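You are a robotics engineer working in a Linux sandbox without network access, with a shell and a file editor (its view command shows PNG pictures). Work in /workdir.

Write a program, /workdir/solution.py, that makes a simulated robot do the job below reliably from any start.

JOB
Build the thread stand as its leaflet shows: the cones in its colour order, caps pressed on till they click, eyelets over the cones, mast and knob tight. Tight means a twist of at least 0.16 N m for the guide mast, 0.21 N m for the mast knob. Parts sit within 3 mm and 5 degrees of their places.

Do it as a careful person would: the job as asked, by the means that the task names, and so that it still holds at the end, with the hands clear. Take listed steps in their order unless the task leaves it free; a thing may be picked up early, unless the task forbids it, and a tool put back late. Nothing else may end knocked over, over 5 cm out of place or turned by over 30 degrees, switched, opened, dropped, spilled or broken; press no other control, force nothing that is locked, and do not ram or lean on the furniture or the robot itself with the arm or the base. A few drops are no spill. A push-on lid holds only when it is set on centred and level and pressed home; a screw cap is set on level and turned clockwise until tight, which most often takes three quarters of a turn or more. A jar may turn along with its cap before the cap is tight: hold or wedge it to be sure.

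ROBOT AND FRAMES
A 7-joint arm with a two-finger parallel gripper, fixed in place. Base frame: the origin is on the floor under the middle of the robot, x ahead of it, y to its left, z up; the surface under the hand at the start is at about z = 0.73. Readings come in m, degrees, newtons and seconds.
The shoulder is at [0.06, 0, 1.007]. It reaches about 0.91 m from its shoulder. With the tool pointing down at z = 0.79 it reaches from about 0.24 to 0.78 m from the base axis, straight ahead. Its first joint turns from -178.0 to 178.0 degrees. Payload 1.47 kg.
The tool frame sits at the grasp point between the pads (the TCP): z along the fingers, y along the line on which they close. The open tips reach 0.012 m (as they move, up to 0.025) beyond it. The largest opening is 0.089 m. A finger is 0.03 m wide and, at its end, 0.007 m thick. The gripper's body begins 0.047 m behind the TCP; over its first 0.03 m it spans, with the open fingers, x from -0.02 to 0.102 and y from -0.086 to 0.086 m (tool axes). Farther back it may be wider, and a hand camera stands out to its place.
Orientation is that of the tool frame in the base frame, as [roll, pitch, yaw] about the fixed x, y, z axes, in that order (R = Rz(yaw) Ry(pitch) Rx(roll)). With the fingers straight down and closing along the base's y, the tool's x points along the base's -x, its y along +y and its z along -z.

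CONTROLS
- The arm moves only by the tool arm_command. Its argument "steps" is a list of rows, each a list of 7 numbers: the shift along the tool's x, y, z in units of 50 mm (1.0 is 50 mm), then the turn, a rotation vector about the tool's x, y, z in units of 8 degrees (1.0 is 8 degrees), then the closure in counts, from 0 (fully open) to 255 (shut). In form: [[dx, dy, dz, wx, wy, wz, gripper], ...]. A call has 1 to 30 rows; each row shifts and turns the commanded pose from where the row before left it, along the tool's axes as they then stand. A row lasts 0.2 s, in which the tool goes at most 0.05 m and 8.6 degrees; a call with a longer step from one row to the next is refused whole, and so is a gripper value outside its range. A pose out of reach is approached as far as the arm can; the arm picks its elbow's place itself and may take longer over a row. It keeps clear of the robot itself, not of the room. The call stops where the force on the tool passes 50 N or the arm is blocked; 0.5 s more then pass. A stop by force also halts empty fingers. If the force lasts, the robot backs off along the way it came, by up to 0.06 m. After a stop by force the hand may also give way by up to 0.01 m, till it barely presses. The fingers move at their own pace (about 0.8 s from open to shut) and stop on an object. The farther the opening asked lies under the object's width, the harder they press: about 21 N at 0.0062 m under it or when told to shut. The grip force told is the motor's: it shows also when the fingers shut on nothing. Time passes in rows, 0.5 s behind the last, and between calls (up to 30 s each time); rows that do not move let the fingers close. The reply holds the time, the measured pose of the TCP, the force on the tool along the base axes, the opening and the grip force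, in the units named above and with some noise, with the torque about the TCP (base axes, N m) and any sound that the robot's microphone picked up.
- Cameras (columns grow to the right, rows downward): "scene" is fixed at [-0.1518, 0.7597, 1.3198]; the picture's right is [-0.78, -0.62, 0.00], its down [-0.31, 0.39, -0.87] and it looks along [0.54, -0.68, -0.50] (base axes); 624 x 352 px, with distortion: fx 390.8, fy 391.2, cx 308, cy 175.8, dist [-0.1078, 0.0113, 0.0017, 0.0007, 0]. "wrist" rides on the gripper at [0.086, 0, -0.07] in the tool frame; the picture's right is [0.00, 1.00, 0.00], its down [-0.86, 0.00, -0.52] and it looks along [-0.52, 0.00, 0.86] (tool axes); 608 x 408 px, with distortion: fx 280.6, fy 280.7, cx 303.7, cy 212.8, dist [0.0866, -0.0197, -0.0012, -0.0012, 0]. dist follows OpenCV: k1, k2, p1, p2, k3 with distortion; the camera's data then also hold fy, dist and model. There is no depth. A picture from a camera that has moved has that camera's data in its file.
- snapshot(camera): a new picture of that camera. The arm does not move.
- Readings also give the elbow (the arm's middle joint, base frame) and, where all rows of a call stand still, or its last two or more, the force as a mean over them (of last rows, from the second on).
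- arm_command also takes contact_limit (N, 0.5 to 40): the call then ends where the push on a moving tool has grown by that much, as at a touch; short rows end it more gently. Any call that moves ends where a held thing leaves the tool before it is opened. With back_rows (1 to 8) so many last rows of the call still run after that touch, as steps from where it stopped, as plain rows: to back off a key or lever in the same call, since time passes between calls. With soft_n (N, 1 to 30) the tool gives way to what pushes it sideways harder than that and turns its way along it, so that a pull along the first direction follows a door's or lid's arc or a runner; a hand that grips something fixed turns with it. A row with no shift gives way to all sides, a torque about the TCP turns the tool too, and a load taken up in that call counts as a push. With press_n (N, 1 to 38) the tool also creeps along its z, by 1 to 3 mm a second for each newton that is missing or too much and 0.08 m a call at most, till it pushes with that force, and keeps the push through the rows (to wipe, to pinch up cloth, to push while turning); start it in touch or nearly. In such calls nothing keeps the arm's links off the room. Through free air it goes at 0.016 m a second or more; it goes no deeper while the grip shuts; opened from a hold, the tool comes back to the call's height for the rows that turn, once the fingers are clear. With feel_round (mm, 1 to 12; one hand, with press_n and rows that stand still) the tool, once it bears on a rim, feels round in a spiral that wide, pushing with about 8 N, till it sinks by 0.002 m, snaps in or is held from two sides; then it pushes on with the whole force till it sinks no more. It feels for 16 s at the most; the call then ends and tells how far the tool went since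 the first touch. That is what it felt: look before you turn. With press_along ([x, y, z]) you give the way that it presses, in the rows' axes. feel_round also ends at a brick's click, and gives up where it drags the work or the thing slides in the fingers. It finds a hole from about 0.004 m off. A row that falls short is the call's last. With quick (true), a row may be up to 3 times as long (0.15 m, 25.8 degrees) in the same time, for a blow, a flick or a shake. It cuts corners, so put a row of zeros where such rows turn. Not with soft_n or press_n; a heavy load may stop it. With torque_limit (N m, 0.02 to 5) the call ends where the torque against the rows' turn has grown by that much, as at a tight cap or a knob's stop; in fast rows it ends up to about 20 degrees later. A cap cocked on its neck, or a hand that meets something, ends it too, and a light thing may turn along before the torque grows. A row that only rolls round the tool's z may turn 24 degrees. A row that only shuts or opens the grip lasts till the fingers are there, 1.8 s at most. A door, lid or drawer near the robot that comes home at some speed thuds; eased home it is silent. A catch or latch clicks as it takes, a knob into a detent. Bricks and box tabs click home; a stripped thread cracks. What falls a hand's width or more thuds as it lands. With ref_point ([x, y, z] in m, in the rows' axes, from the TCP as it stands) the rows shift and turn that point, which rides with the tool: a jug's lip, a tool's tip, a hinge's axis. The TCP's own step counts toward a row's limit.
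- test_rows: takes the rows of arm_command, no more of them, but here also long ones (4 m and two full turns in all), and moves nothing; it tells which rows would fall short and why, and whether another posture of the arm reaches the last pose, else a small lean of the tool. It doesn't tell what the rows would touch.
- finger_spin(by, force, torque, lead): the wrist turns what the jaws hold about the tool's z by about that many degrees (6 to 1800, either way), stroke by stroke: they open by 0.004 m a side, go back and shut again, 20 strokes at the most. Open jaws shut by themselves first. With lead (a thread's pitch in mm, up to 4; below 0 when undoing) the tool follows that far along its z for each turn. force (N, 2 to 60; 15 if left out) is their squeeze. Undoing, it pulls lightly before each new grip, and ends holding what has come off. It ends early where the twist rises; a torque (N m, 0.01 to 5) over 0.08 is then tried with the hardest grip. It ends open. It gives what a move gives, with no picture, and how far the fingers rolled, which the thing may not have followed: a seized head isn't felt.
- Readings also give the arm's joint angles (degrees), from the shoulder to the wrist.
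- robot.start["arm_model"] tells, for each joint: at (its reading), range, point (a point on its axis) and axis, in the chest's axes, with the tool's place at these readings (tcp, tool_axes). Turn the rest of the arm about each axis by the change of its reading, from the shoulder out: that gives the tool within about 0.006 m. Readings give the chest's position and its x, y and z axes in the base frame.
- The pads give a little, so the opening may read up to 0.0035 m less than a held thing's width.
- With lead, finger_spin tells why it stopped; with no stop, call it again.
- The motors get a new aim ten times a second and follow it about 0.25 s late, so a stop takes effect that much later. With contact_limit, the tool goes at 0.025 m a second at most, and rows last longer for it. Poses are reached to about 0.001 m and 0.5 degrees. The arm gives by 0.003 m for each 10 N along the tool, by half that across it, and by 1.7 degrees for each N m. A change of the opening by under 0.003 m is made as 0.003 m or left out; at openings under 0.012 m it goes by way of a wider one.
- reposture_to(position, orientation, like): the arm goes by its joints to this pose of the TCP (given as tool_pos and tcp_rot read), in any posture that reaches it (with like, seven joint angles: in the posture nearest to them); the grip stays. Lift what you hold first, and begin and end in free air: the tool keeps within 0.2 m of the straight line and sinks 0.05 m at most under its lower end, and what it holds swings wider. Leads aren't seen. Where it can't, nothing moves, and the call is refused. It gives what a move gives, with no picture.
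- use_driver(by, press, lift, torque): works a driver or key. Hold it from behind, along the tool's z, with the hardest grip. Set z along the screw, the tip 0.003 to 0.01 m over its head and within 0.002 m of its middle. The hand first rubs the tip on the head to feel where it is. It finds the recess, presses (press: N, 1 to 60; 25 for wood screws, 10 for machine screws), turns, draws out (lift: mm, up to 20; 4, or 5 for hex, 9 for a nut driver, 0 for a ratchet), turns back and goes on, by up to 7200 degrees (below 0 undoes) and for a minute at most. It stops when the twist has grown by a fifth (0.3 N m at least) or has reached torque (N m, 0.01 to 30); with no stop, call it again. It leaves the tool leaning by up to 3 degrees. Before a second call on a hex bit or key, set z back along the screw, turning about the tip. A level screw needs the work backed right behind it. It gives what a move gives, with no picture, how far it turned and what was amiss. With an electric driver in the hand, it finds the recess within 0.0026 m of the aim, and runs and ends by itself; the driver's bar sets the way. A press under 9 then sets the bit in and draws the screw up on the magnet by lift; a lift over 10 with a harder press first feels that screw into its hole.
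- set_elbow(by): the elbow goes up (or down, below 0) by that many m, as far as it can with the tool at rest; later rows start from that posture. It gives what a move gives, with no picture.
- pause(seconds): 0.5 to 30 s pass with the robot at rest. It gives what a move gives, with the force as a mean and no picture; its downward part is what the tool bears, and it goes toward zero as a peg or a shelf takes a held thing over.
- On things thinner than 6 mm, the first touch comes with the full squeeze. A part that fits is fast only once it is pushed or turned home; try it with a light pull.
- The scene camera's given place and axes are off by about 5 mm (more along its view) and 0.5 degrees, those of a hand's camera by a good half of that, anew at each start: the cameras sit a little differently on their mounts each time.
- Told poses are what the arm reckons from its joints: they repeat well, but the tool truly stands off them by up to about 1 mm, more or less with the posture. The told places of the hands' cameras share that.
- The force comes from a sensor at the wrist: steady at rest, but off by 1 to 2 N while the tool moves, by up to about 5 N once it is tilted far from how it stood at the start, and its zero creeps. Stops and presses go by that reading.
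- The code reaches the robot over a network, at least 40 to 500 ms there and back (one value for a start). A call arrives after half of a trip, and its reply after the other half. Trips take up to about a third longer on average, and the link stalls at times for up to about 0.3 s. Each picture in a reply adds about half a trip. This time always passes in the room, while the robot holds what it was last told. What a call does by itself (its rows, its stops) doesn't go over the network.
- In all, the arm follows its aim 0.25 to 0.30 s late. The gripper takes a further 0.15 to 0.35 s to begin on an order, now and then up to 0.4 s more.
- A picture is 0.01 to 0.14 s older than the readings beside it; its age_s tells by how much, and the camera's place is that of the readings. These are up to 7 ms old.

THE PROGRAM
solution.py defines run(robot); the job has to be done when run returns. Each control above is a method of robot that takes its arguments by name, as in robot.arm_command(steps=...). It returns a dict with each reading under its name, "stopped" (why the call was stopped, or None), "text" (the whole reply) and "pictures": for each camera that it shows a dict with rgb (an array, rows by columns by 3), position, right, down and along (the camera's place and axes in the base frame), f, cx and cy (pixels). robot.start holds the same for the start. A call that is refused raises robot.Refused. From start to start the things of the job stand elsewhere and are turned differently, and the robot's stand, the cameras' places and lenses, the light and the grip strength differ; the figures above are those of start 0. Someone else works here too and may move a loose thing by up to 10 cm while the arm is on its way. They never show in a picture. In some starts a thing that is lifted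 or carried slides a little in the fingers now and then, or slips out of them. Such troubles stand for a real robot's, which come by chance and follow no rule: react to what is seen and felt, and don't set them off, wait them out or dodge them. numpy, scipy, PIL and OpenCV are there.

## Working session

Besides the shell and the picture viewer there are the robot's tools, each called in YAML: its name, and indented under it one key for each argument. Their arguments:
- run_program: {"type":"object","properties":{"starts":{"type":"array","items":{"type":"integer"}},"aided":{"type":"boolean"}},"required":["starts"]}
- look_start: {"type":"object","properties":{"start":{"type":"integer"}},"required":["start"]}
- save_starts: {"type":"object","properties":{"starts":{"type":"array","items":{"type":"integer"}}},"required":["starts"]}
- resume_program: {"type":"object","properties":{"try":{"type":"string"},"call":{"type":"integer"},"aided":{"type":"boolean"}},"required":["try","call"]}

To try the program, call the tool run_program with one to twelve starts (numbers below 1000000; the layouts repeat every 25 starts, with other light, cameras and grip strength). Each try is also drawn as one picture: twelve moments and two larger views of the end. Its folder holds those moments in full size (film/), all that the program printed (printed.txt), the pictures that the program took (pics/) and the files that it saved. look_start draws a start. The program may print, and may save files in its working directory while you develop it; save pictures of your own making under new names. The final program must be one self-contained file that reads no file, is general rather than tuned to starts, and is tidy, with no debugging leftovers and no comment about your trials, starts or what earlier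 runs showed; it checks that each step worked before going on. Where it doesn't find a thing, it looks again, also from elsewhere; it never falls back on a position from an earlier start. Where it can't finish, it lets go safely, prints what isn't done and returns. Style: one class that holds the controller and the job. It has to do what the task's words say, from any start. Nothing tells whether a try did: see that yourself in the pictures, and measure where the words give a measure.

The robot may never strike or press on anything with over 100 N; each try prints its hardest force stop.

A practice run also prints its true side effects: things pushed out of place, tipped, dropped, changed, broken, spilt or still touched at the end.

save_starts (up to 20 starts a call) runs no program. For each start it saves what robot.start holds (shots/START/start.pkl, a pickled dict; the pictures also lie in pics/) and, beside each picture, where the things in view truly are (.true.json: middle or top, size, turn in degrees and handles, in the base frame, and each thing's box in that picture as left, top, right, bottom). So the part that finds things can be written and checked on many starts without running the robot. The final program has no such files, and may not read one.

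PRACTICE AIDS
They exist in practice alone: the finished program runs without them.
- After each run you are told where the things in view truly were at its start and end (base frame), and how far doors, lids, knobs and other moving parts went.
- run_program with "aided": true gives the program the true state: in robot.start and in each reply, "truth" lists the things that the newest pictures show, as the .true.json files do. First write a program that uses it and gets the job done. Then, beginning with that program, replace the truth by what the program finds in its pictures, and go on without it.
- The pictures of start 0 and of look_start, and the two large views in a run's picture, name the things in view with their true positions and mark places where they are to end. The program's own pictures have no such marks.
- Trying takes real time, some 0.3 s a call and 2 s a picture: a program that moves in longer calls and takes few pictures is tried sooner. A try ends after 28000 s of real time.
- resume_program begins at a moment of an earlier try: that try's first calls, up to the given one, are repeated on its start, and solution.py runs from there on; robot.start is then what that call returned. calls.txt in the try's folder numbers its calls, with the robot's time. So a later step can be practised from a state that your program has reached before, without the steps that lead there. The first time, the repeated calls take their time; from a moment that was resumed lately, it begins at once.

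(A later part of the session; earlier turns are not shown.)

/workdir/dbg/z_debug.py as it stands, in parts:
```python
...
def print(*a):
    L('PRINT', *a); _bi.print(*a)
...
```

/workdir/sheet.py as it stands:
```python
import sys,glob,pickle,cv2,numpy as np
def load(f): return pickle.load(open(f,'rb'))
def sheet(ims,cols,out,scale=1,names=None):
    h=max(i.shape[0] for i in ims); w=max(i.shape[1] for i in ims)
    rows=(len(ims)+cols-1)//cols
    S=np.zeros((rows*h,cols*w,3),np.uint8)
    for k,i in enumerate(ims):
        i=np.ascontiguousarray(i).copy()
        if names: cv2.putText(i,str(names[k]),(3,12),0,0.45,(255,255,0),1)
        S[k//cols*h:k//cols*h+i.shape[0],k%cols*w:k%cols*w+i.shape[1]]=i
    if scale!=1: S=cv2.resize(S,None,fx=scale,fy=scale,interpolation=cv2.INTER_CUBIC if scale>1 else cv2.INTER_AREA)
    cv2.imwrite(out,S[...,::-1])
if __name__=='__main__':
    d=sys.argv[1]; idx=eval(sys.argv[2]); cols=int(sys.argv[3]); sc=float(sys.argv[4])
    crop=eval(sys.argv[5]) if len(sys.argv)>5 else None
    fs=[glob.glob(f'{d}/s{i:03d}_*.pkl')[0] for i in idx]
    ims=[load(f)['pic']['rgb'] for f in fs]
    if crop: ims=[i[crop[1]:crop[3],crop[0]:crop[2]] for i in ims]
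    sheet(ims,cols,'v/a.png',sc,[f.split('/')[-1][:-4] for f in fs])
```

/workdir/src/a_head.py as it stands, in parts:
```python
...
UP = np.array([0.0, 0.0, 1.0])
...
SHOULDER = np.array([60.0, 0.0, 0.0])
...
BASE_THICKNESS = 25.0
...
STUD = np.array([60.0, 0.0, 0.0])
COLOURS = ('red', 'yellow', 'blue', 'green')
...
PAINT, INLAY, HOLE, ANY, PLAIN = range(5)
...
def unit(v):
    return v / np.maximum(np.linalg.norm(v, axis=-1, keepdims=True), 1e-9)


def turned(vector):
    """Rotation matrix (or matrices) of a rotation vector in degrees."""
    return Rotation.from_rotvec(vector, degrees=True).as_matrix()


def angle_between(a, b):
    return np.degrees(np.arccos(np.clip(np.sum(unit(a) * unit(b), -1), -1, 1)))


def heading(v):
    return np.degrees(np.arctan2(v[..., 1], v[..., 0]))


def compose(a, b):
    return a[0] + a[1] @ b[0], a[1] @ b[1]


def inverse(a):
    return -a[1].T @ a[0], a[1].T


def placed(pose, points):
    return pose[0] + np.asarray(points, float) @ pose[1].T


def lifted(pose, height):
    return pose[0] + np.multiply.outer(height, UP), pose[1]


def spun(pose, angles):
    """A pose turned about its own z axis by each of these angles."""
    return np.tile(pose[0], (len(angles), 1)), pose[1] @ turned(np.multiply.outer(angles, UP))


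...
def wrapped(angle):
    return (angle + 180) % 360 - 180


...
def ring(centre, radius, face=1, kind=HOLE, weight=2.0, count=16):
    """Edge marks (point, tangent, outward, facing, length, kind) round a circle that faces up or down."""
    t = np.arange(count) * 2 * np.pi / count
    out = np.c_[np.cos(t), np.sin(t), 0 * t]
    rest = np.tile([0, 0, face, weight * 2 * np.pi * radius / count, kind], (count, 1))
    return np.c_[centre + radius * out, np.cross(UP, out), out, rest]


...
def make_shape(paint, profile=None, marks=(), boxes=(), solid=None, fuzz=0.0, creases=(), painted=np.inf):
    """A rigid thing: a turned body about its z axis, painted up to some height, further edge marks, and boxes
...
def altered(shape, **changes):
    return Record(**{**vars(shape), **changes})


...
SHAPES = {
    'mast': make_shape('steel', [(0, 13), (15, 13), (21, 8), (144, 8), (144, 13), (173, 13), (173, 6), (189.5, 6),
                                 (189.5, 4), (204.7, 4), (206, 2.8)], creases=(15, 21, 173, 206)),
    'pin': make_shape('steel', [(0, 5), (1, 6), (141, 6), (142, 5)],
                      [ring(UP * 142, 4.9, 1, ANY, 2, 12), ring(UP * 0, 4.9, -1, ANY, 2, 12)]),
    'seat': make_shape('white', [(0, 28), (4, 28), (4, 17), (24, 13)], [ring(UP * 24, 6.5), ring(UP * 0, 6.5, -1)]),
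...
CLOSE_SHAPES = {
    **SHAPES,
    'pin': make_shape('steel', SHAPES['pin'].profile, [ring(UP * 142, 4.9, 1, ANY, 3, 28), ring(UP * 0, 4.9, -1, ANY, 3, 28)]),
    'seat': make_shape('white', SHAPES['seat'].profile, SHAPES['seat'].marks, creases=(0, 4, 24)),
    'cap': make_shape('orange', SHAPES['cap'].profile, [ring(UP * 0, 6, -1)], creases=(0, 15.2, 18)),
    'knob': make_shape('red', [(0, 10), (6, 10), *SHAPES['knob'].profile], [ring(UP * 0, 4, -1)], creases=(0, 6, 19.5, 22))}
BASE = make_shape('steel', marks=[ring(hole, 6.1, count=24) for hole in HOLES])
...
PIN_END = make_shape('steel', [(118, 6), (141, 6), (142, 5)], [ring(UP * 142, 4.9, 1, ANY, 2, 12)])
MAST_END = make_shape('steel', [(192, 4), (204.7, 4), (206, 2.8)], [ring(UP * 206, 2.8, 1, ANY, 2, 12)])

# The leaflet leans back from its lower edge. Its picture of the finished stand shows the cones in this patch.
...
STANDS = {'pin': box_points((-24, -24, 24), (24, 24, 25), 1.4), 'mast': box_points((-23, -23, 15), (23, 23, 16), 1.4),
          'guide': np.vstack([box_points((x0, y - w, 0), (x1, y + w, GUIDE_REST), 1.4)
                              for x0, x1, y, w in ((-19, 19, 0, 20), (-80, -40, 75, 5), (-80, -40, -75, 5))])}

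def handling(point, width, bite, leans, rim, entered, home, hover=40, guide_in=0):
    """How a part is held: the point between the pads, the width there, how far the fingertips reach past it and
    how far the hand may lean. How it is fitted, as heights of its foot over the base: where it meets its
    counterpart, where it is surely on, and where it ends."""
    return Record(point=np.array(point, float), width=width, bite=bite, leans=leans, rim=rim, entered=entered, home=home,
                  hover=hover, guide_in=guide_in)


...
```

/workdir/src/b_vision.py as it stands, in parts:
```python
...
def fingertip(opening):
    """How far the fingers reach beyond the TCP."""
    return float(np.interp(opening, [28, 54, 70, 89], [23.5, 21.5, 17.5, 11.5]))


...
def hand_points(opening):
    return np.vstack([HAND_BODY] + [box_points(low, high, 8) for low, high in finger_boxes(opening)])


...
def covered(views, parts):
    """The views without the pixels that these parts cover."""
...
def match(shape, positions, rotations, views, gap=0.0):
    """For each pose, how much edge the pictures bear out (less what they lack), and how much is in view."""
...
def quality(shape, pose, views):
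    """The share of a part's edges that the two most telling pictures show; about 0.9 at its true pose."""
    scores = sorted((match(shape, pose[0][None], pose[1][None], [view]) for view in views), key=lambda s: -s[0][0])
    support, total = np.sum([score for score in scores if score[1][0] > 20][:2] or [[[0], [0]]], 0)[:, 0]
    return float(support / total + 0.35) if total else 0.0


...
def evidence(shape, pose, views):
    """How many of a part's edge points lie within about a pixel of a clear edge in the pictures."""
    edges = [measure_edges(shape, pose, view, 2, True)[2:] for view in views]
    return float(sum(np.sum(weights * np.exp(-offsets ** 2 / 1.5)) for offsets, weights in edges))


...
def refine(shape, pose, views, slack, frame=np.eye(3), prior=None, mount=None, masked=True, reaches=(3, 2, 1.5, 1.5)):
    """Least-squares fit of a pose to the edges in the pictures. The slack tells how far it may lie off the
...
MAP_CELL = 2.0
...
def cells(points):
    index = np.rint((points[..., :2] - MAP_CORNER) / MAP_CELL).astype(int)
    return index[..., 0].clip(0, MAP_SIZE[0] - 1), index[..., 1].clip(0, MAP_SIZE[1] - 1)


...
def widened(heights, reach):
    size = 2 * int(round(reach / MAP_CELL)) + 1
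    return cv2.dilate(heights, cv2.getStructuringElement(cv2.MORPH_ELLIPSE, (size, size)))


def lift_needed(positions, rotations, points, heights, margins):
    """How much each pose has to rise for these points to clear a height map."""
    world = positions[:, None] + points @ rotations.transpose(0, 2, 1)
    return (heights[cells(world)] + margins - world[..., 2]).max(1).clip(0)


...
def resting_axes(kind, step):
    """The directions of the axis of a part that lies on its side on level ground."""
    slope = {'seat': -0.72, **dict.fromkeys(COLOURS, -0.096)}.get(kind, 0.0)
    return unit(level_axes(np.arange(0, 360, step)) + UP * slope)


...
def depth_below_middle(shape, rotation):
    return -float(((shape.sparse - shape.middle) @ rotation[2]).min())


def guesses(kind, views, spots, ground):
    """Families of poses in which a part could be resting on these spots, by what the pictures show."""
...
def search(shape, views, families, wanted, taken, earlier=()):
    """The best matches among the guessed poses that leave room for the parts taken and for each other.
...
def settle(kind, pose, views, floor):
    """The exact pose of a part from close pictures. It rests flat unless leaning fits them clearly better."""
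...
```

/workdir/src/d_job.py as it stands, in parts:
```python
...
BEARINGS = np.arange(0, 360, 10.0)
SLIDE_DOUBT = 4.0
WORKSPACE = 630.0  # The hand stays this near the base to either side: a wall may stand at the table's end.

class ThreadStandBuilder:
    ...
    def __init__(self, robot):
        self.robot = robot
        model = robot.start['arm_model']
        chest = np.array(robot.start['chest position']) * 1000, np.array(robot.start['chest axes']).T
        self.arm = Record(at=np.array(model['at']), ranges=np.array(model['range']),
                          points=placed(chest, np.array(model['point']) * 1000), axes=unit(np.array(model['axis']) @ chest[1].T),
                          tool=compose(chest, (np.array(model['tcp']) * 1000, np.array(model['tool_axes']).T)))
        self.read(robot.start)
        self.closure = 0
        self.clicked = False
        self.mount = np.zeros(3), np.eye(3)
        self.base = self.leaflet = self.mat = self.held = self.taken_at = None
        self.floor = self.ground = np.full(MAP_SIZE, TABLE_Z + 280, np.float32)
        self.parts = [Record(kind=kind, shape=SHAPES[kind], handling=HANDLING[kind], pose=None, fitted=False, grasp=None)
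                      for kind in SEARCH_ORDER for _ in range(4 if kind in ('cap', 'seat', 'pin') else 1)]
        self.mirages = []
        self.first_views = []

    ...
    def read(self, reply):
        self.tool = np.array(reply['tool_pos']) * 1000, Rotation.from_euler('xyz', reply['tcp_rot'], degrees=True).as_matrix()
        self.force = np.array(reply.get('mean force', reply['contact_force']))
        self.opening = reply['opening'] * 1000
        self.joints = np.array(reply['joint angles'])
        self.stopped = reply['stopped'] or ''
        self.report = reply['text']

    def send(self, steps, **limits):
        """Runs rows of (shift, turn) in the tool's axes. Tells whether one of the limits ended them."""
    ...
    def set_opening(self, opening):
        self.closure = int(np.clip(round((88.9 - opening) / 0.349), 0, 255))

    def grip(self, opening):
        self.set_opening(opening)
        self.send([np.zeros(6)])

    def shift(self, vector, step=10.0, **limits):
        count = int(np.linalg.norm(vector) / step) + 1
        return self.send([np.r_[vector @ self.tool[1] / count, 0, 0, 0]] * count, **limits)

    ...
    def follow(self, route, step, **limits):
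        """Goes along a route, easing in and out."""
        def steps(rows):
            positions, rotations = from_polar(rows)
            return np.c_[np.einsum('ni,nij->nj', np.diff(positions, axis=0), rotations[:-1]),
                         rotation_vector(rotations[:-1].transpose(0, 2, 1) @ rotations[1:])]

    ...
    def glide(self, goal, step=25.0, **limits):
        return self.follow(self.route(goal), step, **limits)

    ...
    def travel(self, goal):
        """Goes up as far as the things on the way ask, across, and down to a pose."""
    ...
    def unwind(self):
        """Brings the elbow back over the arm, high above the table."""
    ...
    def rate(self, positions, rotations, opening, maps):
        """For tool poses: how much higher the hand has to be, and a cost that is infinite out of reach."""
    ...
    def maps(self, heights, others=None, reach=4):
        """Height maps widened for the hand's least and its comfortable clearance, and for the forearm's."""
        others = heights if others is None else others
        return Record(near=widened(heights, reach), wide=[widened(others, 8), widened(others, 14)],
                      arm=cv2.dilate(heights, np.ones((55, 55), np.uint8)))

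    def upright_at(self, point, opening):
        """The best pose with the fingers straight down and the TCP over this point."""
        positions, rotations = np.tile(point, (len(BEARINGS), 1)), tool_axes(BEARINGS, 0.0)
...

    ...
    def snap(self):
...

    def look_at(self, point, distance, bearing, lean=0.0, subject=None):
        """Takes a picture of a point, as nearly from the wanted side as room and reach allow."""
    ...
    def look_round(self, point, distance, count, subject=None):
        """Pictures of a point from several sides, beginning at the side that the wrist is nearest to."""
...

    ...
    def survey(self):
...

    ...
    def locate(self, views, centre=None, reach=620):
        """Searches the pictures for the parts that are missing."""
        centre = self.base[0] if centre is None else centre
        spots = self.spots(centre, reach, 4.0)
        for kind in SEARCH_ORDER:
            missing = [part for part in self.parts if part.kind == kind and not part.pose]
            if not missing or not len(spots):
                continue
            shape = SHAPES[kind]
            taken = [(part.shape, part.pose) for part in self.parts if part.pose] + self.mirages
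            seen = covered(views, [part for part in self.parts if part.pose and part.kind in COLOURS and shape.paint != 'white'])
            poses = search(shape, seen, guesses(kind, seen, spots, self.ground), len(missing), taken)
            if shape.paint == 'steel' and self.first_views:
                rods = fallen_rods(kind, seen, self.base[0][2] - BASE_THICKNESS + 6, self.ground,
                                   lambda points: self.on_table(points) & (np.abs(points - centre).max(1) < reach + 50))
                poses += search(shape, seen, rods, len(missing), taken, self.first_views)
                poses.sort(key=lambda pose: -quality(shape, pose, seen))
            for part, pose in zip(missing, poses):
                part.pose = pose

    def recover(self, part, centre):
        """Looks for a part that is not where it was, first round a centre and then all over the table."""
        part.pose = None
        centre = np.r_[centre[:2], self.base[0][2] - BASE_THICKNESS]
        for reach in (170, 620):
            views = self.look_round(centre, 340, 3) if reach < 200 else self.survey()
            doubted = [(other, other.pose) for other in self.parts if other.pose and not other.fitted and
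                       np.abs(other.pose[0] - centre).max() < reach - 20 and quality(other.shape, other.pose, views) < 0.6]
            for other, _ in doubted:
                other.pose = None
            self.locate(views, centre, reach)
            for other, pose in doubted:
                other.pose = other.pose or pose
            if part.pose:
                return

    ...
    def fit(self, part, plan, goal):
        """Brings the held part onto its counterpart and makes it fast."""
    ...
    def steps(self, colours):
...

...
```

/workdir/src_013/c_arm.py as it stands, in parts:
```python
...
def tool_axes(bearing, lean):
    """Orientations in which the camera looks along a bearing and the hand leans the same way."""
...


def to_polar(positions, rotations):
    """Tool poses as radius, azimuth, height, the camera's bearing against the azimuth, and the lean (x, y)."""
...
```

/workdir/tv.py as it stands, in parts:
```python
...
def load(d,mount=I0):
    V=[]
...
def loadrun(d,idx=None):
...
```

```bash
cd /workdir; python3 - <<'E'
import glob,re,collections
R=collections.defaultdict(list); D=collections.defaultdict(list)
for f in sorted(glob.glob('runs/013*/log.txt')):
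    n=0; last=None
    for l in open(f):
        if 'STEP' in l: n=0
        m=re.search(r'c(\d+) +peck (\w+) (\w+) .*over rim (\S+)',l)
        if m:
            k=m[2] if m[2] not in('red','yellow','blue','green') else 'cone'
            if m[3]=='ON': R[k].append(n+1); D[k+' on'].append(float(m[4])); n=0
            elif last is None or int(m[1])>last+1: n+=1; D[k+' miss'].append(float(m[4]))
            last=int(m[1])
for k in R: print(k,R[k])
import numpy as np
for k in sorted(D): print(k,len(D[k]),np.percentile(D[k],[0,10,50,90,100]).round(1))
E
cat > t35.py <<'E'
from tv import *
import re
for d in sorted(glob.glob('runs/01[23]_*')):
    d=d[5:]; S=pickle.load(open(f'runs/{d}/snaps.pk','rb')); out=[]
    for n,x in enumerate(S):
        h=[(k,p) for k,p,hh in x['parts'] if hh]
        if h and h[0][0] in('guide','knob') and h[0][1][0][2]>990:
            v=loadrun(d,[n])[0]; goal=compose(v.base,(STUD,np.eye(3)))
            P=[Record(kind=k,shape=SHAPES[k],pose=p) for k,p,hh in v.parts if p is not None and (hh or k=='guide')]
            seen=covered([v],P); sh=SHAPES['mast']
            pose=refine(sh,goal,seen,[.6,.6,.2,.05,.05,.01],reaches=(2,1.5,1.5))
            out.append('%s %s q%.2f'%(h[0][0],((placed(pose,UP*200)-placed(goal,UP*200))@v.tool[1])[:2].round(1),quality(sh,pose,seen)))
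    if out: print(d,' | '.join(out[:5]))
E
python3 t35.py
```

```text
mast [1, 1, 1, 1, 1, 1]
pin [1, 1, 1, 1, 1, 1, 1, 1, 1, 1, 1, 1, 1, 1, 1, 3, 1, 1, 1, 1, 1, 1, 3, 1]
seat [1, 1, 1, 1, 1, 1, 1, 1, 1, 1, 1, 1, 1, 1, 1, 1, 1, 1, 1, 1]
cone [1, 1, 1, 1, 1, 1, 1, 1, 1, 1, 1, 1, 1, 1, 1, 1, 1, 1, 13, 1]
cap [1, 1, 1, 1, 1, 1, 1, 1, 1, 1, 1, 12, 1, 1, 1, 1, 1, 1, 1, 1]
guide [1, 6, 2, 2]
knob [62, 25]
cap miss 11 [-6.2 -2.6 -2.4 -2.3 -2.3]
cap on 20 [-15.2 -11.  -10.7 -10.1  -9.7]
cone miss 12 [-105.3 -105.2 -104.8  -94.1  -91.8]
cone on 20 [-123.8 -118.9 -117.9 -117.5 -117.3]
guide miss 7 [-4.3 -4.3 -3.1 -2.5 -2.5]
guide on 4 [-19.  -18.9 -18.5 -18.2 -18.1]
knob miss 661 [-3.4 -1.7 -1.  -0.7  2. ]
knob on 2 [-7.7 -7.6 -7.4 -7.2 -7.2]
mast on 6 [-7.6 -7.6 -7.4 -6.8 -6.5]
pin miss 4 [-11.9 -11.8  -6.8  -0.9  -0.3]
pin on 24 [-21.2 -20.3 -19.9 -19.  -18.7]
seat on 20 [-79.4 -73.8 -69.6 -68.9 -68.7]
012_start20 guide [0.3 0.3] q0.92 | knob [ 0.1 -0.2] q0.99
013_start0 guide [0.3 0.1] q0.93 | knob [-0.  -0.1] q0.98 | knob [-0.1  0.2] q0.95 | knob [ 0. -0.] q0.97 | knob [0.1 0. ] q0.97
013_start11 guide [0.  0.1] q0.91 | knob [-0. -0.] q0.97 | knob [-0.  -0.1] q0.97 | knob [ 0.  -0.1] q0.93 | knob [ 0.1 -0.1] q0.91
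013_start5 guide [-0.   0.4] q0.94 | knob [-0.1 -0. ] q0.93 | knob [ 0. -0.] q0.94 | knob [-0.1  0.1] q0.94 | knob [0.  0.1] q0.93
013_start8 guide [ 1.  -0.4] q0.86 | knob [-0.1 -0.1] q0.99 | knob [0.1 0.3] q0.86 | knob [0.  0.1] q0.89
```

```bash
cd /workdir; python3 - <<'E'
s=open('src/a_head.py').read()
a=s.index('def handling(')
s=s[:a]+'''def hold(point, width, bite):
    """A place to grip a part: the point between the pads, the width there, and how far the fingertips reach past it."""
    return Record(point=np.array(point, float) if np.ndim(point) else UP * point, width=width, bite=bite)


def handling(holds, leans, rim, entered, home, hover=40, guide_in=0, push=8):
    """The holds of a part, of which the first is for fitting it, and how far the hand may lean then. How it is
    fitted, as heights of its foot over the base: where it meets its counterpart, where it is surely on, and where
    it ends."""
    return Record(holds=holds, leans=leans, rim=rim, entered=entered, home=home, hover=hover, guide_in=guide_in, push=push)


SLIGHT_LEANS = (0, -10, 10, -20, -30)
STEEP_LEANS = SLIGHT_LEANS + (-40, -50, -60)
ANY_LEAN = np.arange(-180, 180, 6.0)
HANDLING = {
    'mast': handling([hold(158, 26, 15), hold(120, 16, 10), hold(80, 16, 10)], (0,), rim=12, entered=7.5, home=0, push=6),
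    'pin': handling([hold(119, 12, 23), hold(95, 12, 12), hold(71, 12, 12)], STEEP_LEANS, rim=0, entered=-7, home=-20, push=6),
    'seat': handling([hold(16, 32, 10), hold(2, 56, 9)], SLIGHT_LEANS, rim=122, entered=90, home=0, hover=70, push=4),
    **dict.fromkeys(COLOURS, handling([hold(86, 42, 12), hold(50, 47, 12), hold(20, 53, 12)], STEEP_LEANS, rim=122,
                                      entered=30, home=4, hover=25, push=4)),
    'cap': handling([hold(10, 28, 8)], SLIGHT_LEANS, rim=122, entered=115, home=110, push=6),
    'guide': handling([hold((-30.5, 0, 7), 16, 5)], (0, -10, 10, -20, 20), rim=190, entered=177, home=173, hover=50,
                      guide_in=16, push=4),
    'knob': handling([hold(14, 30, 7.5)], (0,), rim=206, entered=202.5, home=193)}

THREAD_PITCH = 1.25
# Twists to try in turn: the fingers of a weak gripper slip before the first. All are more than the job asks.
TWISTS = {'mast': (0.34, 0.28, 0.22), 'knob': (0.40, 0.33, 0.27)}
KNOB_FREE_TURN = 2040  # The knob runs this far before it begins to clamp the guide.
'''
s=s.replace("MAST_END = make_shape('steel', [(192, 4), (204.7, 4), (206, 2.8)], [ring(UP * 206, 2.8, 1, ANY, 2, 12)])\n","")
open('src/a_head.py','w').write(s)

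s=open('src/d_job.py').read()
s=s.replace("SLIDE_DOUBT = 4.0\n","")
s=s.replace('''        self.parts = [Record(kind=kind, shape=SHAPES[kind], handling=HANDLING[kind], pose=None, fitted=False, grasp=None)
                      for kind in SEARCH_ORDER for _ in range(4 if kind in ('cap', 'seat', 'pin') else 1)]
        self.mirages = []
''','''        self.parts = [Record(kind=kind, shape=SHAPES[kind], handling=HANDLING[kind], pose=None, fitted=False)
                      for kind in SEARCH_ORDER for _ in range(4 if kind in ('cap', 'seat', 'pin') else 1)]
        self.missed = []
        self.failed_picks = []
''')
s=s.replace("self.base = self.leaflet = self.mat = self.held = self.taken_at = None","self.base = self.leaflet = self.mat = self.held = None")
s=s.replace('''            taken = [(part.shape, part.pose) for part in self.parts if part.pose] + self.mirages
''','''            taken = [(part.shape, part.pose) for part in self.parts if part.pose] + self.mirages(shape)
''')
a=s.index('    def recover(')
s=s[:a]+'''    def mirages(self, shape):
        """The poses at which a part was looked for in vain more than once."""
        poses = [pose for other, pose in self.missed if other is shape]
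        return [(shape, pose) for pose in poses if sum(np.linalg.norm(pose[0] - other[0]) < 15 for other in poses) > 1]

    def recover(self, part, centre, goal):
        """Looks for a part that is not where it was: round a centre, on its counterpart, and all over the table."""
        part.pose = None
        centre = np.r_[centre[:2], self.base[0][2] - BASE_THICKNESS]
        for reach in (170, 620):
            views = self.look_round(centre, 340, 3) if reach < 200 else self.survey()
            if reach < 200 and np.linalg.norm((centre - goal[0])[:2]) < 60:
                part.pose = self.find_on_counterpart(part, goal, self.look_at_place(part, goal), 0.72)
            doubted = [(other, other.pose) for other in self.parts if other.pose and not other.fitted and other is not part and
                       np.abs(other.pose[0] - centre).max() < reach - 20 and quality(other.shape, other.pose, views) < 0.6]
            for other, _ in doubted:
                other.pose = None
            self.locate(views, centre, reach)
            for other, pose in doubted:
                other.pose = other.pose or pose
            if part.pose:
                return
        self.missed.clear()

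    def examine(self, part, views):
        """Takes a loose part's exact pose from close pictures."""
        shape, pose = part.shape, part.pose
        if quality(shape, pose, views) < 0.7:
            taken = [(other.shape, other.pose) for other in self.parts if other.pose and other is not part]
            families = [(pose[0][None], pose[1][None])]
            if shape.paint != 'steel' or pose[1][2, 2] > 0.9:
                families += guesses(part.kind, views, self.spots(placed(pose, shape.middle), 18, 3.0), self.ground)
            pose = next(iter(search(shape, views, families, 1, taken)), pose)
        pose = settle(part.kind, pose, views, self.floor)
        if quality(shape, pose, views) < 0.6:
            self.missed.append((shape, part.pose))
            raise RuntimeError(f'the {part.kind} is not where it was')
        part.pose = pose

    def rests_squarely(self, part):
        under = widened(self.floor, 6)[cells(placed(part.pose, part.shape.sparse))]
        lowest = -widened(-self.floor, 6)[cells(placed(part.pose, part.shape.sparse))]
        return part.pose[1][2, 2] > 0.97 and (part.kind in STANDS or under.max() - lowest.min() < 3)

    def look_at_place(self, part, goal):
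        return self.look_round(placed(goal, part.shape.middle), 220, 2, part)

    def find_on_counterpart(self, part, goal, views, least):
        """The pose in which the pictures show a part at its place or on the way down to it, or None."""
        shape, handling = part.shape, part.handling
        if part.kind in ('seat', *COLOURS):
            shape = altered(shape, marks=shape.marks[:0])
        views = covered(views, [other for other in self.parts if other.fitted and other.kind in COLOURS and other is not part])
        rises = np.arange(0, min(handling.rim - handling.home, 30) - 2, 1.0)
        support, _ = match(shape, lifted(goal, rises)[0], np.tile(goal[1], (len(rises), 1, 1)), views, 1.5)
        pose = lifted(goal, rises[np.argmax(support - 0.1 * np.abs(support).max() * (rises > 2))])
        if part.kind == 'guide':
            pose = self.measure_guide(pose, views)
        pose = refine(shape, pose, views, [0.5, 0.5, 3] + [3 if part.kind == 'guide' else 0.5] * 3)
        return pose if quality(shape, pose, views) > least else None

    def measure_guide(self, goal, views):
        """The pose of the guide, which can swing round the mast."""
        shape, swings = SHAPES['guide'], spun(goal, np.arange(-60, 60.1, 1.0))
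        best = match(shape, *swings, views, 2.0)[0].argmax()
        return refine(shape, (goal[0], swings[1][best]), views, [0.5, 0.5, 1, 0.5, 2, 2], goal[1])

    # ------------------------------------------------------------ planning grasps

    def pick_options(self, part, hold, leans, maps, wrist):
        """For each lean of the hand against the part's axis, the best way to take it by a hold."""
        poses = [part.pose]
        if part.kind == 'pin':
            poses.append((placed(part.pose, UP * part.shape.length), part.pose[1] * [1, -1, -1]))
        for pose, lean in ((pose, lean) for pose in poses for lean in leans):
            level = heading(pose[1].T @ UP) if abs(pose[1][2, 2]) < 0.9999 else 0.0
            spins = level + BEARINGS if part.kind != 'guide' else [180.0, 0.0] if leans is ANY_LEAN else [180.0]
            frames = spun(pose, spins)[1]
            rotations = frames @ tool_axes(0.0, lean)
            usable = (np.abs(rotations[:, 2, 1]) < (0.7 if part.kind == 'guide' else 0.2)) & (rotations[:, 2, 2] < -0.4)
            if not usable.any():
                continue
            frames, rotations = frames[usable], rotations[usable]
            positions = placed(pose, hold.point) - rotations[:, :, 2] * (fingertip(hold.width) - hold.bite)
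            lifts, costs = self.rate(positions, rotations, hold.width + maps.spare, maps)
            across, bites = -lifts * rotations[:, 2, 0], hold.bite + lifts * rotations[:, 2, 2]
            costs[(np.abs(across) > 13) | (bites < 2)] = np.inf
            costs += (np.abs(across) / 2 + 6 * (1 - bites / hold.bite) + 20 * np.abs(rotations[:, 2, 1]) +
                      np.abs(to_polar(positions, rotations)[:, 3] - wrist) / 60 + abs(lean) / 4)
            for position, rotation in self.failed_picks:
                costs += 12 * (np.linalg.norm(positions - position, axis=1) < 30) * (np.sum(rotations * rotation, (1, 2)) > 2.9)
            best = np.argmin(costs)
            if np.isfinite(costs[best]):
                tool = positions[best] + UP * lifts[best], rotations[best]
                frame = pose if part.kind == 'guide' else (pose[0], frames[best])
                yield Record(cost=costs[best], pick=tool, grasp=compose(inverse(tool), frame), hold=hold,
                             opening=hold.width + maps.spare)

    def place_option(self, part, option, goal, maps, fitting):
        """The best turn of the hand for bringing a held part to a goal: cost, tool pose, and the lift it needs."""
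        shape, grasp = part.shape, option.grasp
        frames = turned(np.multiply.outer([0.0] if fitting and part.kind == 'guide' else BEARINGS, UP)) @ goal[1]
        feet, rotations = placed(goal, shape.middle) - frames @ shape.middle, frames @ grasp[1].T
        positions = feet - rotations @ grasp[0]
        lifts, costs = self.rate(positions, rotations, option.hold.width + 12, maps)
        if fitting:
            most_lift = 90 if part.kind == 'seat' else 1.5
        else:
            most_lift = 9 if shape.length < 30 or goal[1][2, 2] < 0.5 else 1
            costs[lift_needed(feet, frames, shape.sparse, maps.wide[1], 0) > 2] = np.inf
        wrist = 325 if fitting and part.kind in TWISTS else to_polar(*option.pick)[3]
        costs += np.where(lifts > most_lift, np.inf, lifts / 6) + np.abs(to_polar(positions, rotations)[:, 3] - wrist) / 60
        best = np.argmin(costs)
        return costs[best], (positions[best], rotations[best]), lifts[best]

    def plan(self, part, choices, wrist, fitting):
        """The best way to take a part and bring it to a goal of the first list of choices that allows one, or None."""
        heights, others = self.heights(), self.heights(part)
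        there, options = self.maps(others), {}
        holds, leans = (part.handling.holds[:1], part.handling.leans) if fitting else (part.handling.holds, ANY_LEAN)
        for goals, (reach, spare) in ((goals, room) for goals in choices for room in ((4, 17), (2, 10))):
            if reach not in options:
                here = self.maps(heights, others, reach)
                here.spare = spare
                options[reach] = sorted((option for hold in holds for option in self.pick_options(part, hold, leans, here, wrist)),
                                        key=lambda option: option.cost)
            best = Record(cost=np.inf)
            for option, goal in ((option, goal) for option in options[reach] for goal in goals):
                if option.cost < best.cost and (goal[1] @ option.grasp[1][2])[2] < -0.3:
                    extra, place, lift = self.place_option(part, option, goal, there, fitting)
                    if option.cost + extra < best.cost:
                        best = altered(option, cost=option.cost + extra, place=place, lift=lift, fitting=fitting)
            if np.isfinite(best.cost):
                return best
        return None

    def plan_fitting(self, part, goal, wrist):
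        return self.plan(part, [[goal]], wrist, True)

    def free_spots(self, part):
        """Places on the mat with room round them, in easy reach, and not where the part is now."""
        flat = (np.abs(self.heights(part) - self.mat[0, 2]) < 1).astype(np.uint8)
        room = cv2.distanceTransform(flat, cv2.DIST_L2, 5) * MAP_CELL
        spots = self.mat[::97]
        away = np.linalg.norm((spots - placed(part.pose, part.shape.middle))[:, :2], axis=1)
        merit = (np.minimum(room[cells(spots)], 80) - away / 20 - 40 * (away < 40) -
                 np.abs(np.linalg.norm((spots - SHOULDER)[:, :2], axis=1) - 470) / 10)
        first = spots[np.argmax(merit)]
        return first, spots[np.argmax(merit - 100 * (np.linalg.norm(spots - first, axis=1) < 150))]

    def plan_tidying(self, part, wrist):
        """A way to set a part down on a free spot: as nearly upright as the hand can turn it, or else as it lies."""
        shape, tilt = part.shape, angle_between(UP, part.pose[1][:, 2])
        rests = [rest for rest in (20, 40, 60, 85) if rest < tilt - 30] if shape.length < 30 else []
        rests = [90] if part.kind == 'pin' else [0, *rests, *([angle_between(UP, resting_axes(part.kind, 360)[0]), 180] * (tilt > 45))]
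        spots, choices = self.free_spots(part), []
        for rest in rests:
            rotations = turned(np.outer([rest, -rest] if rest % 180 else [rest], [0.0, 1.0, 0.0]))
            choices.append([(spot + UP * depth_below_middle(shape, rotation) - rotation @ shape.middle, rotation)
                            for rotation in rotations for spot in spots])
        return self.plan(part, choices, wrist, False)

    # ------------------------------------------------------------ handling parts

    def hover_over(self, pose, least):
        """Goes above a pose, at least so high, and takes a picture."""
        points = hand_points(88.9 - 0.349 * self.closure if not self.held else self.opening)
        lift = lift_needed(pose[0][None], pose[1][None], points, widened(self.heights(), 4 if self.held else 10), 10)[0]
        self.travel(lifted(pose, max(lift, least)))
        return self.snap()

    def approach(self, part, goal):
        """Looks at a loose part from the side and from above its grip. Returns the plan to take it by, or None."""
        middle, distance, wrist = placed(part.pose, part.shape.middle), 170 + part.shape.length / 2, self.wrist()
        plan = self.rests_squarely(part) and self.plan_fitting(part, goal, wrist)
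        if plan:
            wrist = to_polar(*plan.pick)[3]
            side = min((side for side in (wrist - 80, wrist + 80) if 55 < side < 305), key=lambda side: abs(side - self.wrist()))
            views = [self.look_at(middle, distance, heading(middle - SHOULDER) + side, 0, part)]
        else:
            views = self.look_round(middle, distance + 20, 2, part)
            self.examine(part, views)
            plan = self.plan_fitting(part, goal, wrist) or self.plan_tidying(part, wrist)
        for _ in range(3):
            if not plan:
                break
            self.set_opening(plan.opening)
            view = self.hover_over(plan.pick, 45)
            views = [*(views[:2] if quality(part.shape, part.pose, [view]) > 0.4 else ()), view]
            self.examine(part, views)
            plan = self.plan_fitting(part, goal, self.wrist()) or self.plan_tidying(part, self.wrist())
            if plan and np.linalg.norm((self.tool[0] - plan.pick[0])[:2]) < 8 and np.sum(self.tool[1] * plan.pick[1]) > 2.85:
                break
        return plan

    def take(self, part, plan):
        """Goes down on a part and grips it."""
        self.failed_picks.append(plan.pick)
        self.set_opening(plan.opening)
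        self.travel(lifted(plan.pick, max(self.tool[0][2] - plan.pick[0][2], 20)))
        if self.glide(plan.pick, 5, contact_limit=4):
            self.shift(UP * 0.7)
        if self.tool[0][2] > plan.pick[0][2] + 4:
            raise RuntimeError(f'the fingers met something above the {part.kind}')
        self.grip(0)
        if not -5 < self.opening - plan.hold.width < 4:
            raise RuntimeError(f'the fingers did not close on the {part.kind}')
        self.failed_picks.pop()
        point = placed(compose(inverse(self.tool), compose(plan.pick, plan.grasp)), plan.hold.point) * [1, 0, 1]
        part.grasp = point - plan.grasp[1] @ plan.hold.point, plan.grasp[1]
        part.slid, part.taken_at = 0.0, self.tool
        part.pitch_doubt = 0.4 if self.rests_squarely(part) else min(3.0, 120 / part.shape.length)
        self.held = part

    def release(self):
        part, self.held = self.held, None
        part.pose = compose(self.tool, part.grasp)
        self.grip(self.opening + 12)

    def check_hold(self, view):
        """Takes the held part's pose in the fingers from a picture. It may have slid down; the guide may have tipped."""
        part, axes = self.held, self.tool[1]
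        shape, before = CLOSE_SHAPES[part.kind], compose(self.tool, part.grasp)
        pivot = placed(before, part.handling.holds[0].point)
        moves = [(drop, 0.0) for drop in np.arange(-np.floor(part.slid), min(18, shape.length * 0.6))]
        moves += [(drop, tip) for drop in (0, 3) for tip in range(-24, 25, 3)] * (part.kind == 'guide')
        fits = []
        for drop, tip in moves:
            turn = turned(axes[:, 1] * tip)
            pose = refine(shape, (pivot + turn @ (before[0] - pivot) - UP * drop, turn @ before[1]), [view],
                          [0.7, 0.4, 0.7, 0.3, 1.5 if tip else part.pitch_doubt, 0.3], axes, reaches=(2.5, 1.5, 1.5))
            fits.append((evidence(shape, pose, [view]) - min(2 * abs(drop), 4) - min(abs(tip), 7), drop, pose))
        _, drop, pose = max(fits, key=lambda fit: fit[0])
        part.slid += drop
        part.grasp = compose(inverse(self.tool), pose)

    def upright_hold(self, plan, foot):
        """The tool pose that gives the held part the orientation that the plan meant, with its foot at a point."""
        wanted, now = plan.place[1] @ plan.grasp[1], plan.place[1] @ self.held.grasp[1]
        turn = wanted @ now.T
        if self.held.kind != 'guide':
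            turn = turned(unit(np.cross(now[:, 2], wanted[:, 2])) * angle_between(now[:, 2], wanted[:, 2]))
        return foot - turn @ plan.place[1] @ self.held.grasp[0], turn @ plan.place[1]

    def set_down(self, plan):
        self.check_hold(self.hover_over(plan.place, 35))
        place = self.upright_hold(plan, placed(plan.place, plan.grasp[0]))
        self.glide(lifted(place, 15 + plan.lift), 10, contact_limit=3)
        self.glide(lifted(place, plan.lift if plan.lift > 1 else -3), 2.5, contact_limit=3)
        self.release()
        self.shift(UP * 30, 8)

    # ------------------------------------------------------------ fitting parts

    def aim(self, part, goal, view):
        """Where the axis is on which a part goes, by the picture from above it."""
        if part.kind in ('mast', 'pin'):
            base = refine(BASE, self.base, [view], [1, 1, 0.1, 0.01, 0.01, 0.05])
            return placed(compose(base, inverse(self.base)), goal[0])
        if part.kind in COLOURS:
            return goal[0]
        shape, foot, sway = {'seat': (SHAPES['pin'], -20, 0.3), 'cap': (PIN_END, -20, 0.3)}.get(part.kind, (SHAPES['mast'], 0, 0.05))
        seen = covered([view], [other for other in self.parts if other.kind == 'guide' and other.fitted] +
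                       [altered(part, pose=compose(self.tool, part.grasp))])
        pose = refine(shape, (np.r_[goal[0][:2], self.base[0][2] + foot], np.eye(3)), seen, [0.6, 0.6, 0.2, sway, sway, 0.01],
                      reaches=(2.5, 1.5, 1.5))
        return placed(pose, UP * shape.length) if quality(shape, pose, seen) > 0.55 else goal[0]

    def foot(self):
        """Where the held part's foot is, with its height counted from the base's top."""
        return placed(self.tool, self.held.grasp[0]) - UP * self.base[0][2]

    def enter(self, axis, lowest):
        """Pecks with the held part round an axis until it goes on, down to the height lowest at most.
        Tells whether it did."""
        part, handling = self.held, self.held.handling
        offsets = np.stack(np.meshgrid(*[np.arange(-3, 3.1, 0.2)] * 2), -1)
        spread = np.sum(offsets ** 2, -1)
        odds = np.exp(-spread / 0.8) + 0.03 * np.exp(-spread / 5)
        for _ in range(12):
            target = axis[:2] + offsets.reshape(-1, 2)[cv2.GaussianBlur(odds, (0, 0), 1.7).argmax()]
            for _ in range(3):
                miss = target - self.foot()[:2]
                if np.linalg.norm(miss) > 0.7:
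                    self.shift(np.r_[miss, 0], contact_limit=6)
            self.shift(np.r_[(target - self.foot()[:2]) / 2, handling.rim - 3 - self.foot()[2]], 2, contact_limit=handling.push)
            if not self.stopped:
                self.shift(UP * (lowest - part.slid - self.foot()[2]), 4, contact_limit=handling.push)
            if self.is_on():
                return True
            if self.foot()[2] > handling.rim + 2 or self.foot()[2] < handling.rim - 4.5:
                self.check_hold(self.snap())
                if self.is_on():
                    return True
            odds *= 1 - 0.9 * np.exp(-(np.sum((axis[:2] + offsets - self.foot()[:2]) ** 2, -1) / 0.3) ** 2)
            self.shift(UP * (3 + np.clip(handling.rim - self.foot()[2], 0, 4)))
        return False

    def is_on(self):
        part = self.held
        return self.foot()[2] < part.handling.entered and self.foot()[2] + part.slid < part.handling.rim + 1.5 * (part.shape.length < 30) - 2.5

    def run_down(self, part, most):
        """Turns the gripped part clockwise, stroke by stroke, until it is snug or has turned so far."""
        self.held, axis, width = None, placed(self.tool, part.grasp[0]), part.handling.holds[0].width
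        while True:
            count = int(min(self.wrist() - 35, most) / 24)
            most -= 24 * count
            if self.send([(0, 0, THREAD_PITCH / 15, 0, 0, 24)] * count, torque_limit=0.12) or most < 24:
                return
            self.grip(width + 10)
            self.send([(0, 0, 0, 0, 0, -24)] * int((335 - self.wrist()) / 24))
            self.glide((np.r_[axis[:2], self.tool[0][2]], tool_axes(heading(-self.tool[1][:, 0]), 0.0)))
            self.grip(0)
            if self.opening < width - 5:
                raise RuntimeError(f'the {part.kind} came off')

    def tighten(self, part):
        self.run_down(part, 3000)
        for twist in TWISTS[part.kind]:
            self.read(self.robot.finger_spin(by=120, force=20, torque=twist, lead=THREAD_PITCH))
            self.set_opening(part.handling.holds[0].width + 14)
            if 'rose to the t' in self.report:
                return
        raise RuntimeError(f'the {part.kind} did not get tight')

    def square_guide(self):
        """Swings the guide by an end of its bar until the eyelets are over the cones."""
        goal = compose(self.base, (STUD + UP * HANDLING['guide'].home, np.eye(3)))
        for _ in range(4):
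            view = self.look_at(placed(goal, (-60, 0, 13)), 230, heading(goal[1][:, 0]) + 180)
            swing = wrapped(heading(self.measure_guide(goal, [view])[1][:, 0]) - heading(goal[1][:, 0]))
            if abs(swing) < 0.7:
                return
            ends = np.array([(-60, y, fingertip(18) + 4) for y in (100, 100, -100, -100)])
            rotations = tool_axes(heading(goal[1][:, 0]) + np.array([90.0, -90, 90, -90]), 0.0)
            best = np.argmin(sum(self.rate(placed(goal, ends), rotations, 45, self.maps(self.heights()))))
            way = [(goal[0] + turn @ goal[1] @ ends[best], turn @ rotations[best])
                   for turn in turned(np.outer(np.linspace(swing, 0, int(abs(swing) / 6) + 2), UP))]
            self.set_opening(45)
            self.travel(lifted(way[0], 30))
            if not self.glide(way[0], 5, contact_limit=3):
                self.grip(0)
                for pose in way[1:]:
                    self.glide(pose, 4, contact_limit=8)
                self.grip(40)
            self.shift(UP * 30, 10)
        if abs(swing) > 2.5:
            raise RuntimeError('the guide does not stay over the cones')

    def screw_knob(self, knob):
        """Runs the knob down till the guide lies level but is still free, squares the guide, and tightens."""
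        self.run_down(knob, KNOB_FREE_TURN)
        gripped, knob.pose = self.tool, compose(self.tool, knob.grasp)
        self.grip(45)
        self.shift(UP * 40, 12)
        self.square_guide()
        above = np.r_[knob.pose[0][:2], gripped[0][2]], tool_axes(to_polar(*gripped)[1] + 270, 0.0)
        self.set_opening(46)
        self.travel(lifted(above, 30))
        self.glide(above, 5, contact_limit=4)
        self.grip(0)
        self.tighten(knob)

    def press(self, most):
        """Pushes straight down in small steps till a click, and eases off again."""
        start, rest = self.tool[0], self.force
        for _ in range(12):
            if self.clicked or (self.force - rest)[2] > most or self.tool[0][2] < start[2] - 5:
                break
            self.shift(np.r_[(start - self.tool[0])[:2], -1.5], 1)
        self.shift(np.r_[(start - self.tool[0])[:2] - 0.15 * (self.force - rest)[:2], 0.3 * (self.force - rest)[2]], 3)

    def press_on(self, cap):
        if not self.clicked:
            self.press(21)
        self.release()
        if not self.clicked:
            self.shift(UP * 30)
            self.grip(0)
            self.travel(self.upright_at(cap.pose[0] + UP * (cap.shape.length + fingertip(0) + 18), 0))
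            if self.shift(-UP * 26, 2.5, contact_limit=3):
                self.press(36)
        if not self.clicked:
            raise RuntimeError('a cap did not click')

    def put_on(self, part, plan, goal):
        """Brings the held part onto its counterpart."""
        handling, level = part.handling, self.base[0][2]
        clear = handling.rim + handling.guide_in
        for _ in range(3):
            view = self.hover_over(lifted(plan.place, clear - handling.home), handling.hover - handling.guide_in)
            self.check_hold(view)
            axis = self.aim(part, goal, view)
            if part.kind == 'pin':
                self.glide(self.upright_hold(plan, np.r_[axis[:2], level + 20]), 5, contact_limit=3)
                self.check_hold(self.snap())
            self.glide(self.upright_hold(plan, np.r_[axis[:2], level + clear + 6]), 5, contact_limit=3)
            self.clicked = False
            if self.enter(axis, handling.home + plan.lift if plan.lift > 1.5 else handling.home - 4):
                return
            self.shift(UP * (clear + 20 - self.foot()[2]), 5)
        raise RuntimeError(f'the {part.kind} would not go on')

    # ------------------------------------------------------------ the job

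    def attempt(self, part, goal):
        """One go at fitting a part. It may only get it into a better position."""
        off = part.pose[0] - goal[0]
        begun = np.linalg.norm(off[:2]) < 3 and off[2] < part.handling.rim - part.handling.home and part.pose[1][2, 2] > 0.99
        if begun and off[2] < 2.5 and part.kind not in ('cap', *TWISTS):
            part.pose, part.fitted = goal, True
            return
        plan = self.plan_fitting(part, goal, self.wrist()) if begun else self.approach(part, goal)
        if not plan:
            self.parts.sort(key=lambda other: other is part)
            raise RuntimeError(f'there is no way to take the {part.kind}')
        self.take(part, plan)
        if begun:
            self.shift(-UP * (off[2] + 2), 3, contact_limit=6)
        else:
            self.shift(UP * 30, 8)
            if not plan.fitting:
                self.set_down(plan)
                return self.recover(part, placed(part.pose, part.shape.middle), goal)
            self.put_on(part, plan, goal)
        part.pose = compose(self.tool, part.grasp)
        if part.kind == 'knob' and not begun:
            self.screw_knob(part)
        elif part.kind in TWISTS:
            self.tighten(part)
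        elif part.kind == 'cap':
            self.press_on(part)
        else:
            self.release()
        part.pose = goal
        self.shift(UP * 45, 12)
        part.fitted = self.sits(part, goal, [self.snap()]) or self.sits(part, goal, self.look_at_place(part, goal))
        if not part.fitted:
            raise RuntimeError(f'the {part.kind} does not sit at its place')

    def sits(self, part, goal, views):
        pose = self.find_on_counterpart(part, goal, views, 0.6)
        return bool(pose) and np.abs(pose[0] - goal[0]).max() < 3

    def let_go(self):
        """Puts back what the hand still holds, and lifts the open hand clear."""
        try:
            if self.held and self.opening > 4:
                self.travel(lifted(self.held.taken_at, 40))
                self.glide(lifted(self.held.taken_at, -3), 3, contact_limit=3)
        except (RuntimeError, self.robot.Refused) as trouble:
            print(f'Could not put the {self.held.kind} back, as {trouble}.')
            if self.opening > 4:
                self.send([np.r_[-4 * UP @ self.tool[1], 0, 0, 0]] * 90, contact_limit=3)
        self.held = None
        self.grip(self.opening + 14)
        self.shift(UP * 40, 10, contact_limit=20)

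    def step(self, kind, place):
        """Fits one part of a kind at a place on the base, trying again and looking for it as need be."""
        goal = compose(self.base, (place + UP * HANDLING[kind].home, np.eye(3)))
        part = lost_at = None
        self.failed_picks = []
        for _ in range(10):
            try:
                if lost_at is not None:
                    self.let_go()
                    self.recover(part, lost_at, goal)
                lost_at = None
                part = min((part for part in self.parts if part.kind == kind and not part.fitted), key=lambda part: not part.pose)
                if abs(self.joints[2]) > 40:
                    self.unwind()
                if not part.pose:
                    self.recover(part, goal[0], goal)
                if part.pose:
                    self.attempt(part, goal)
            except (RuntimeError, self.robot.Refused) as trouble:
                print(f'Trying again, as {trouble}.')
                fell = self.held and self.opening < 4
                lost_at = self.tool[0] if fell or not part.pose else placed(part.pose, part.shape.middle)
            if part.fitted:
                return
        raise RuntimeError(f'the {kind} could not be fitted')

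'''+s[s.index('    def steps('):]
open('src/d_job.py','w').write(s)
E
sed -n '/^_wrap(.snap/,$p' dbg/z_debug.py | wc -l
```

```text
40
```

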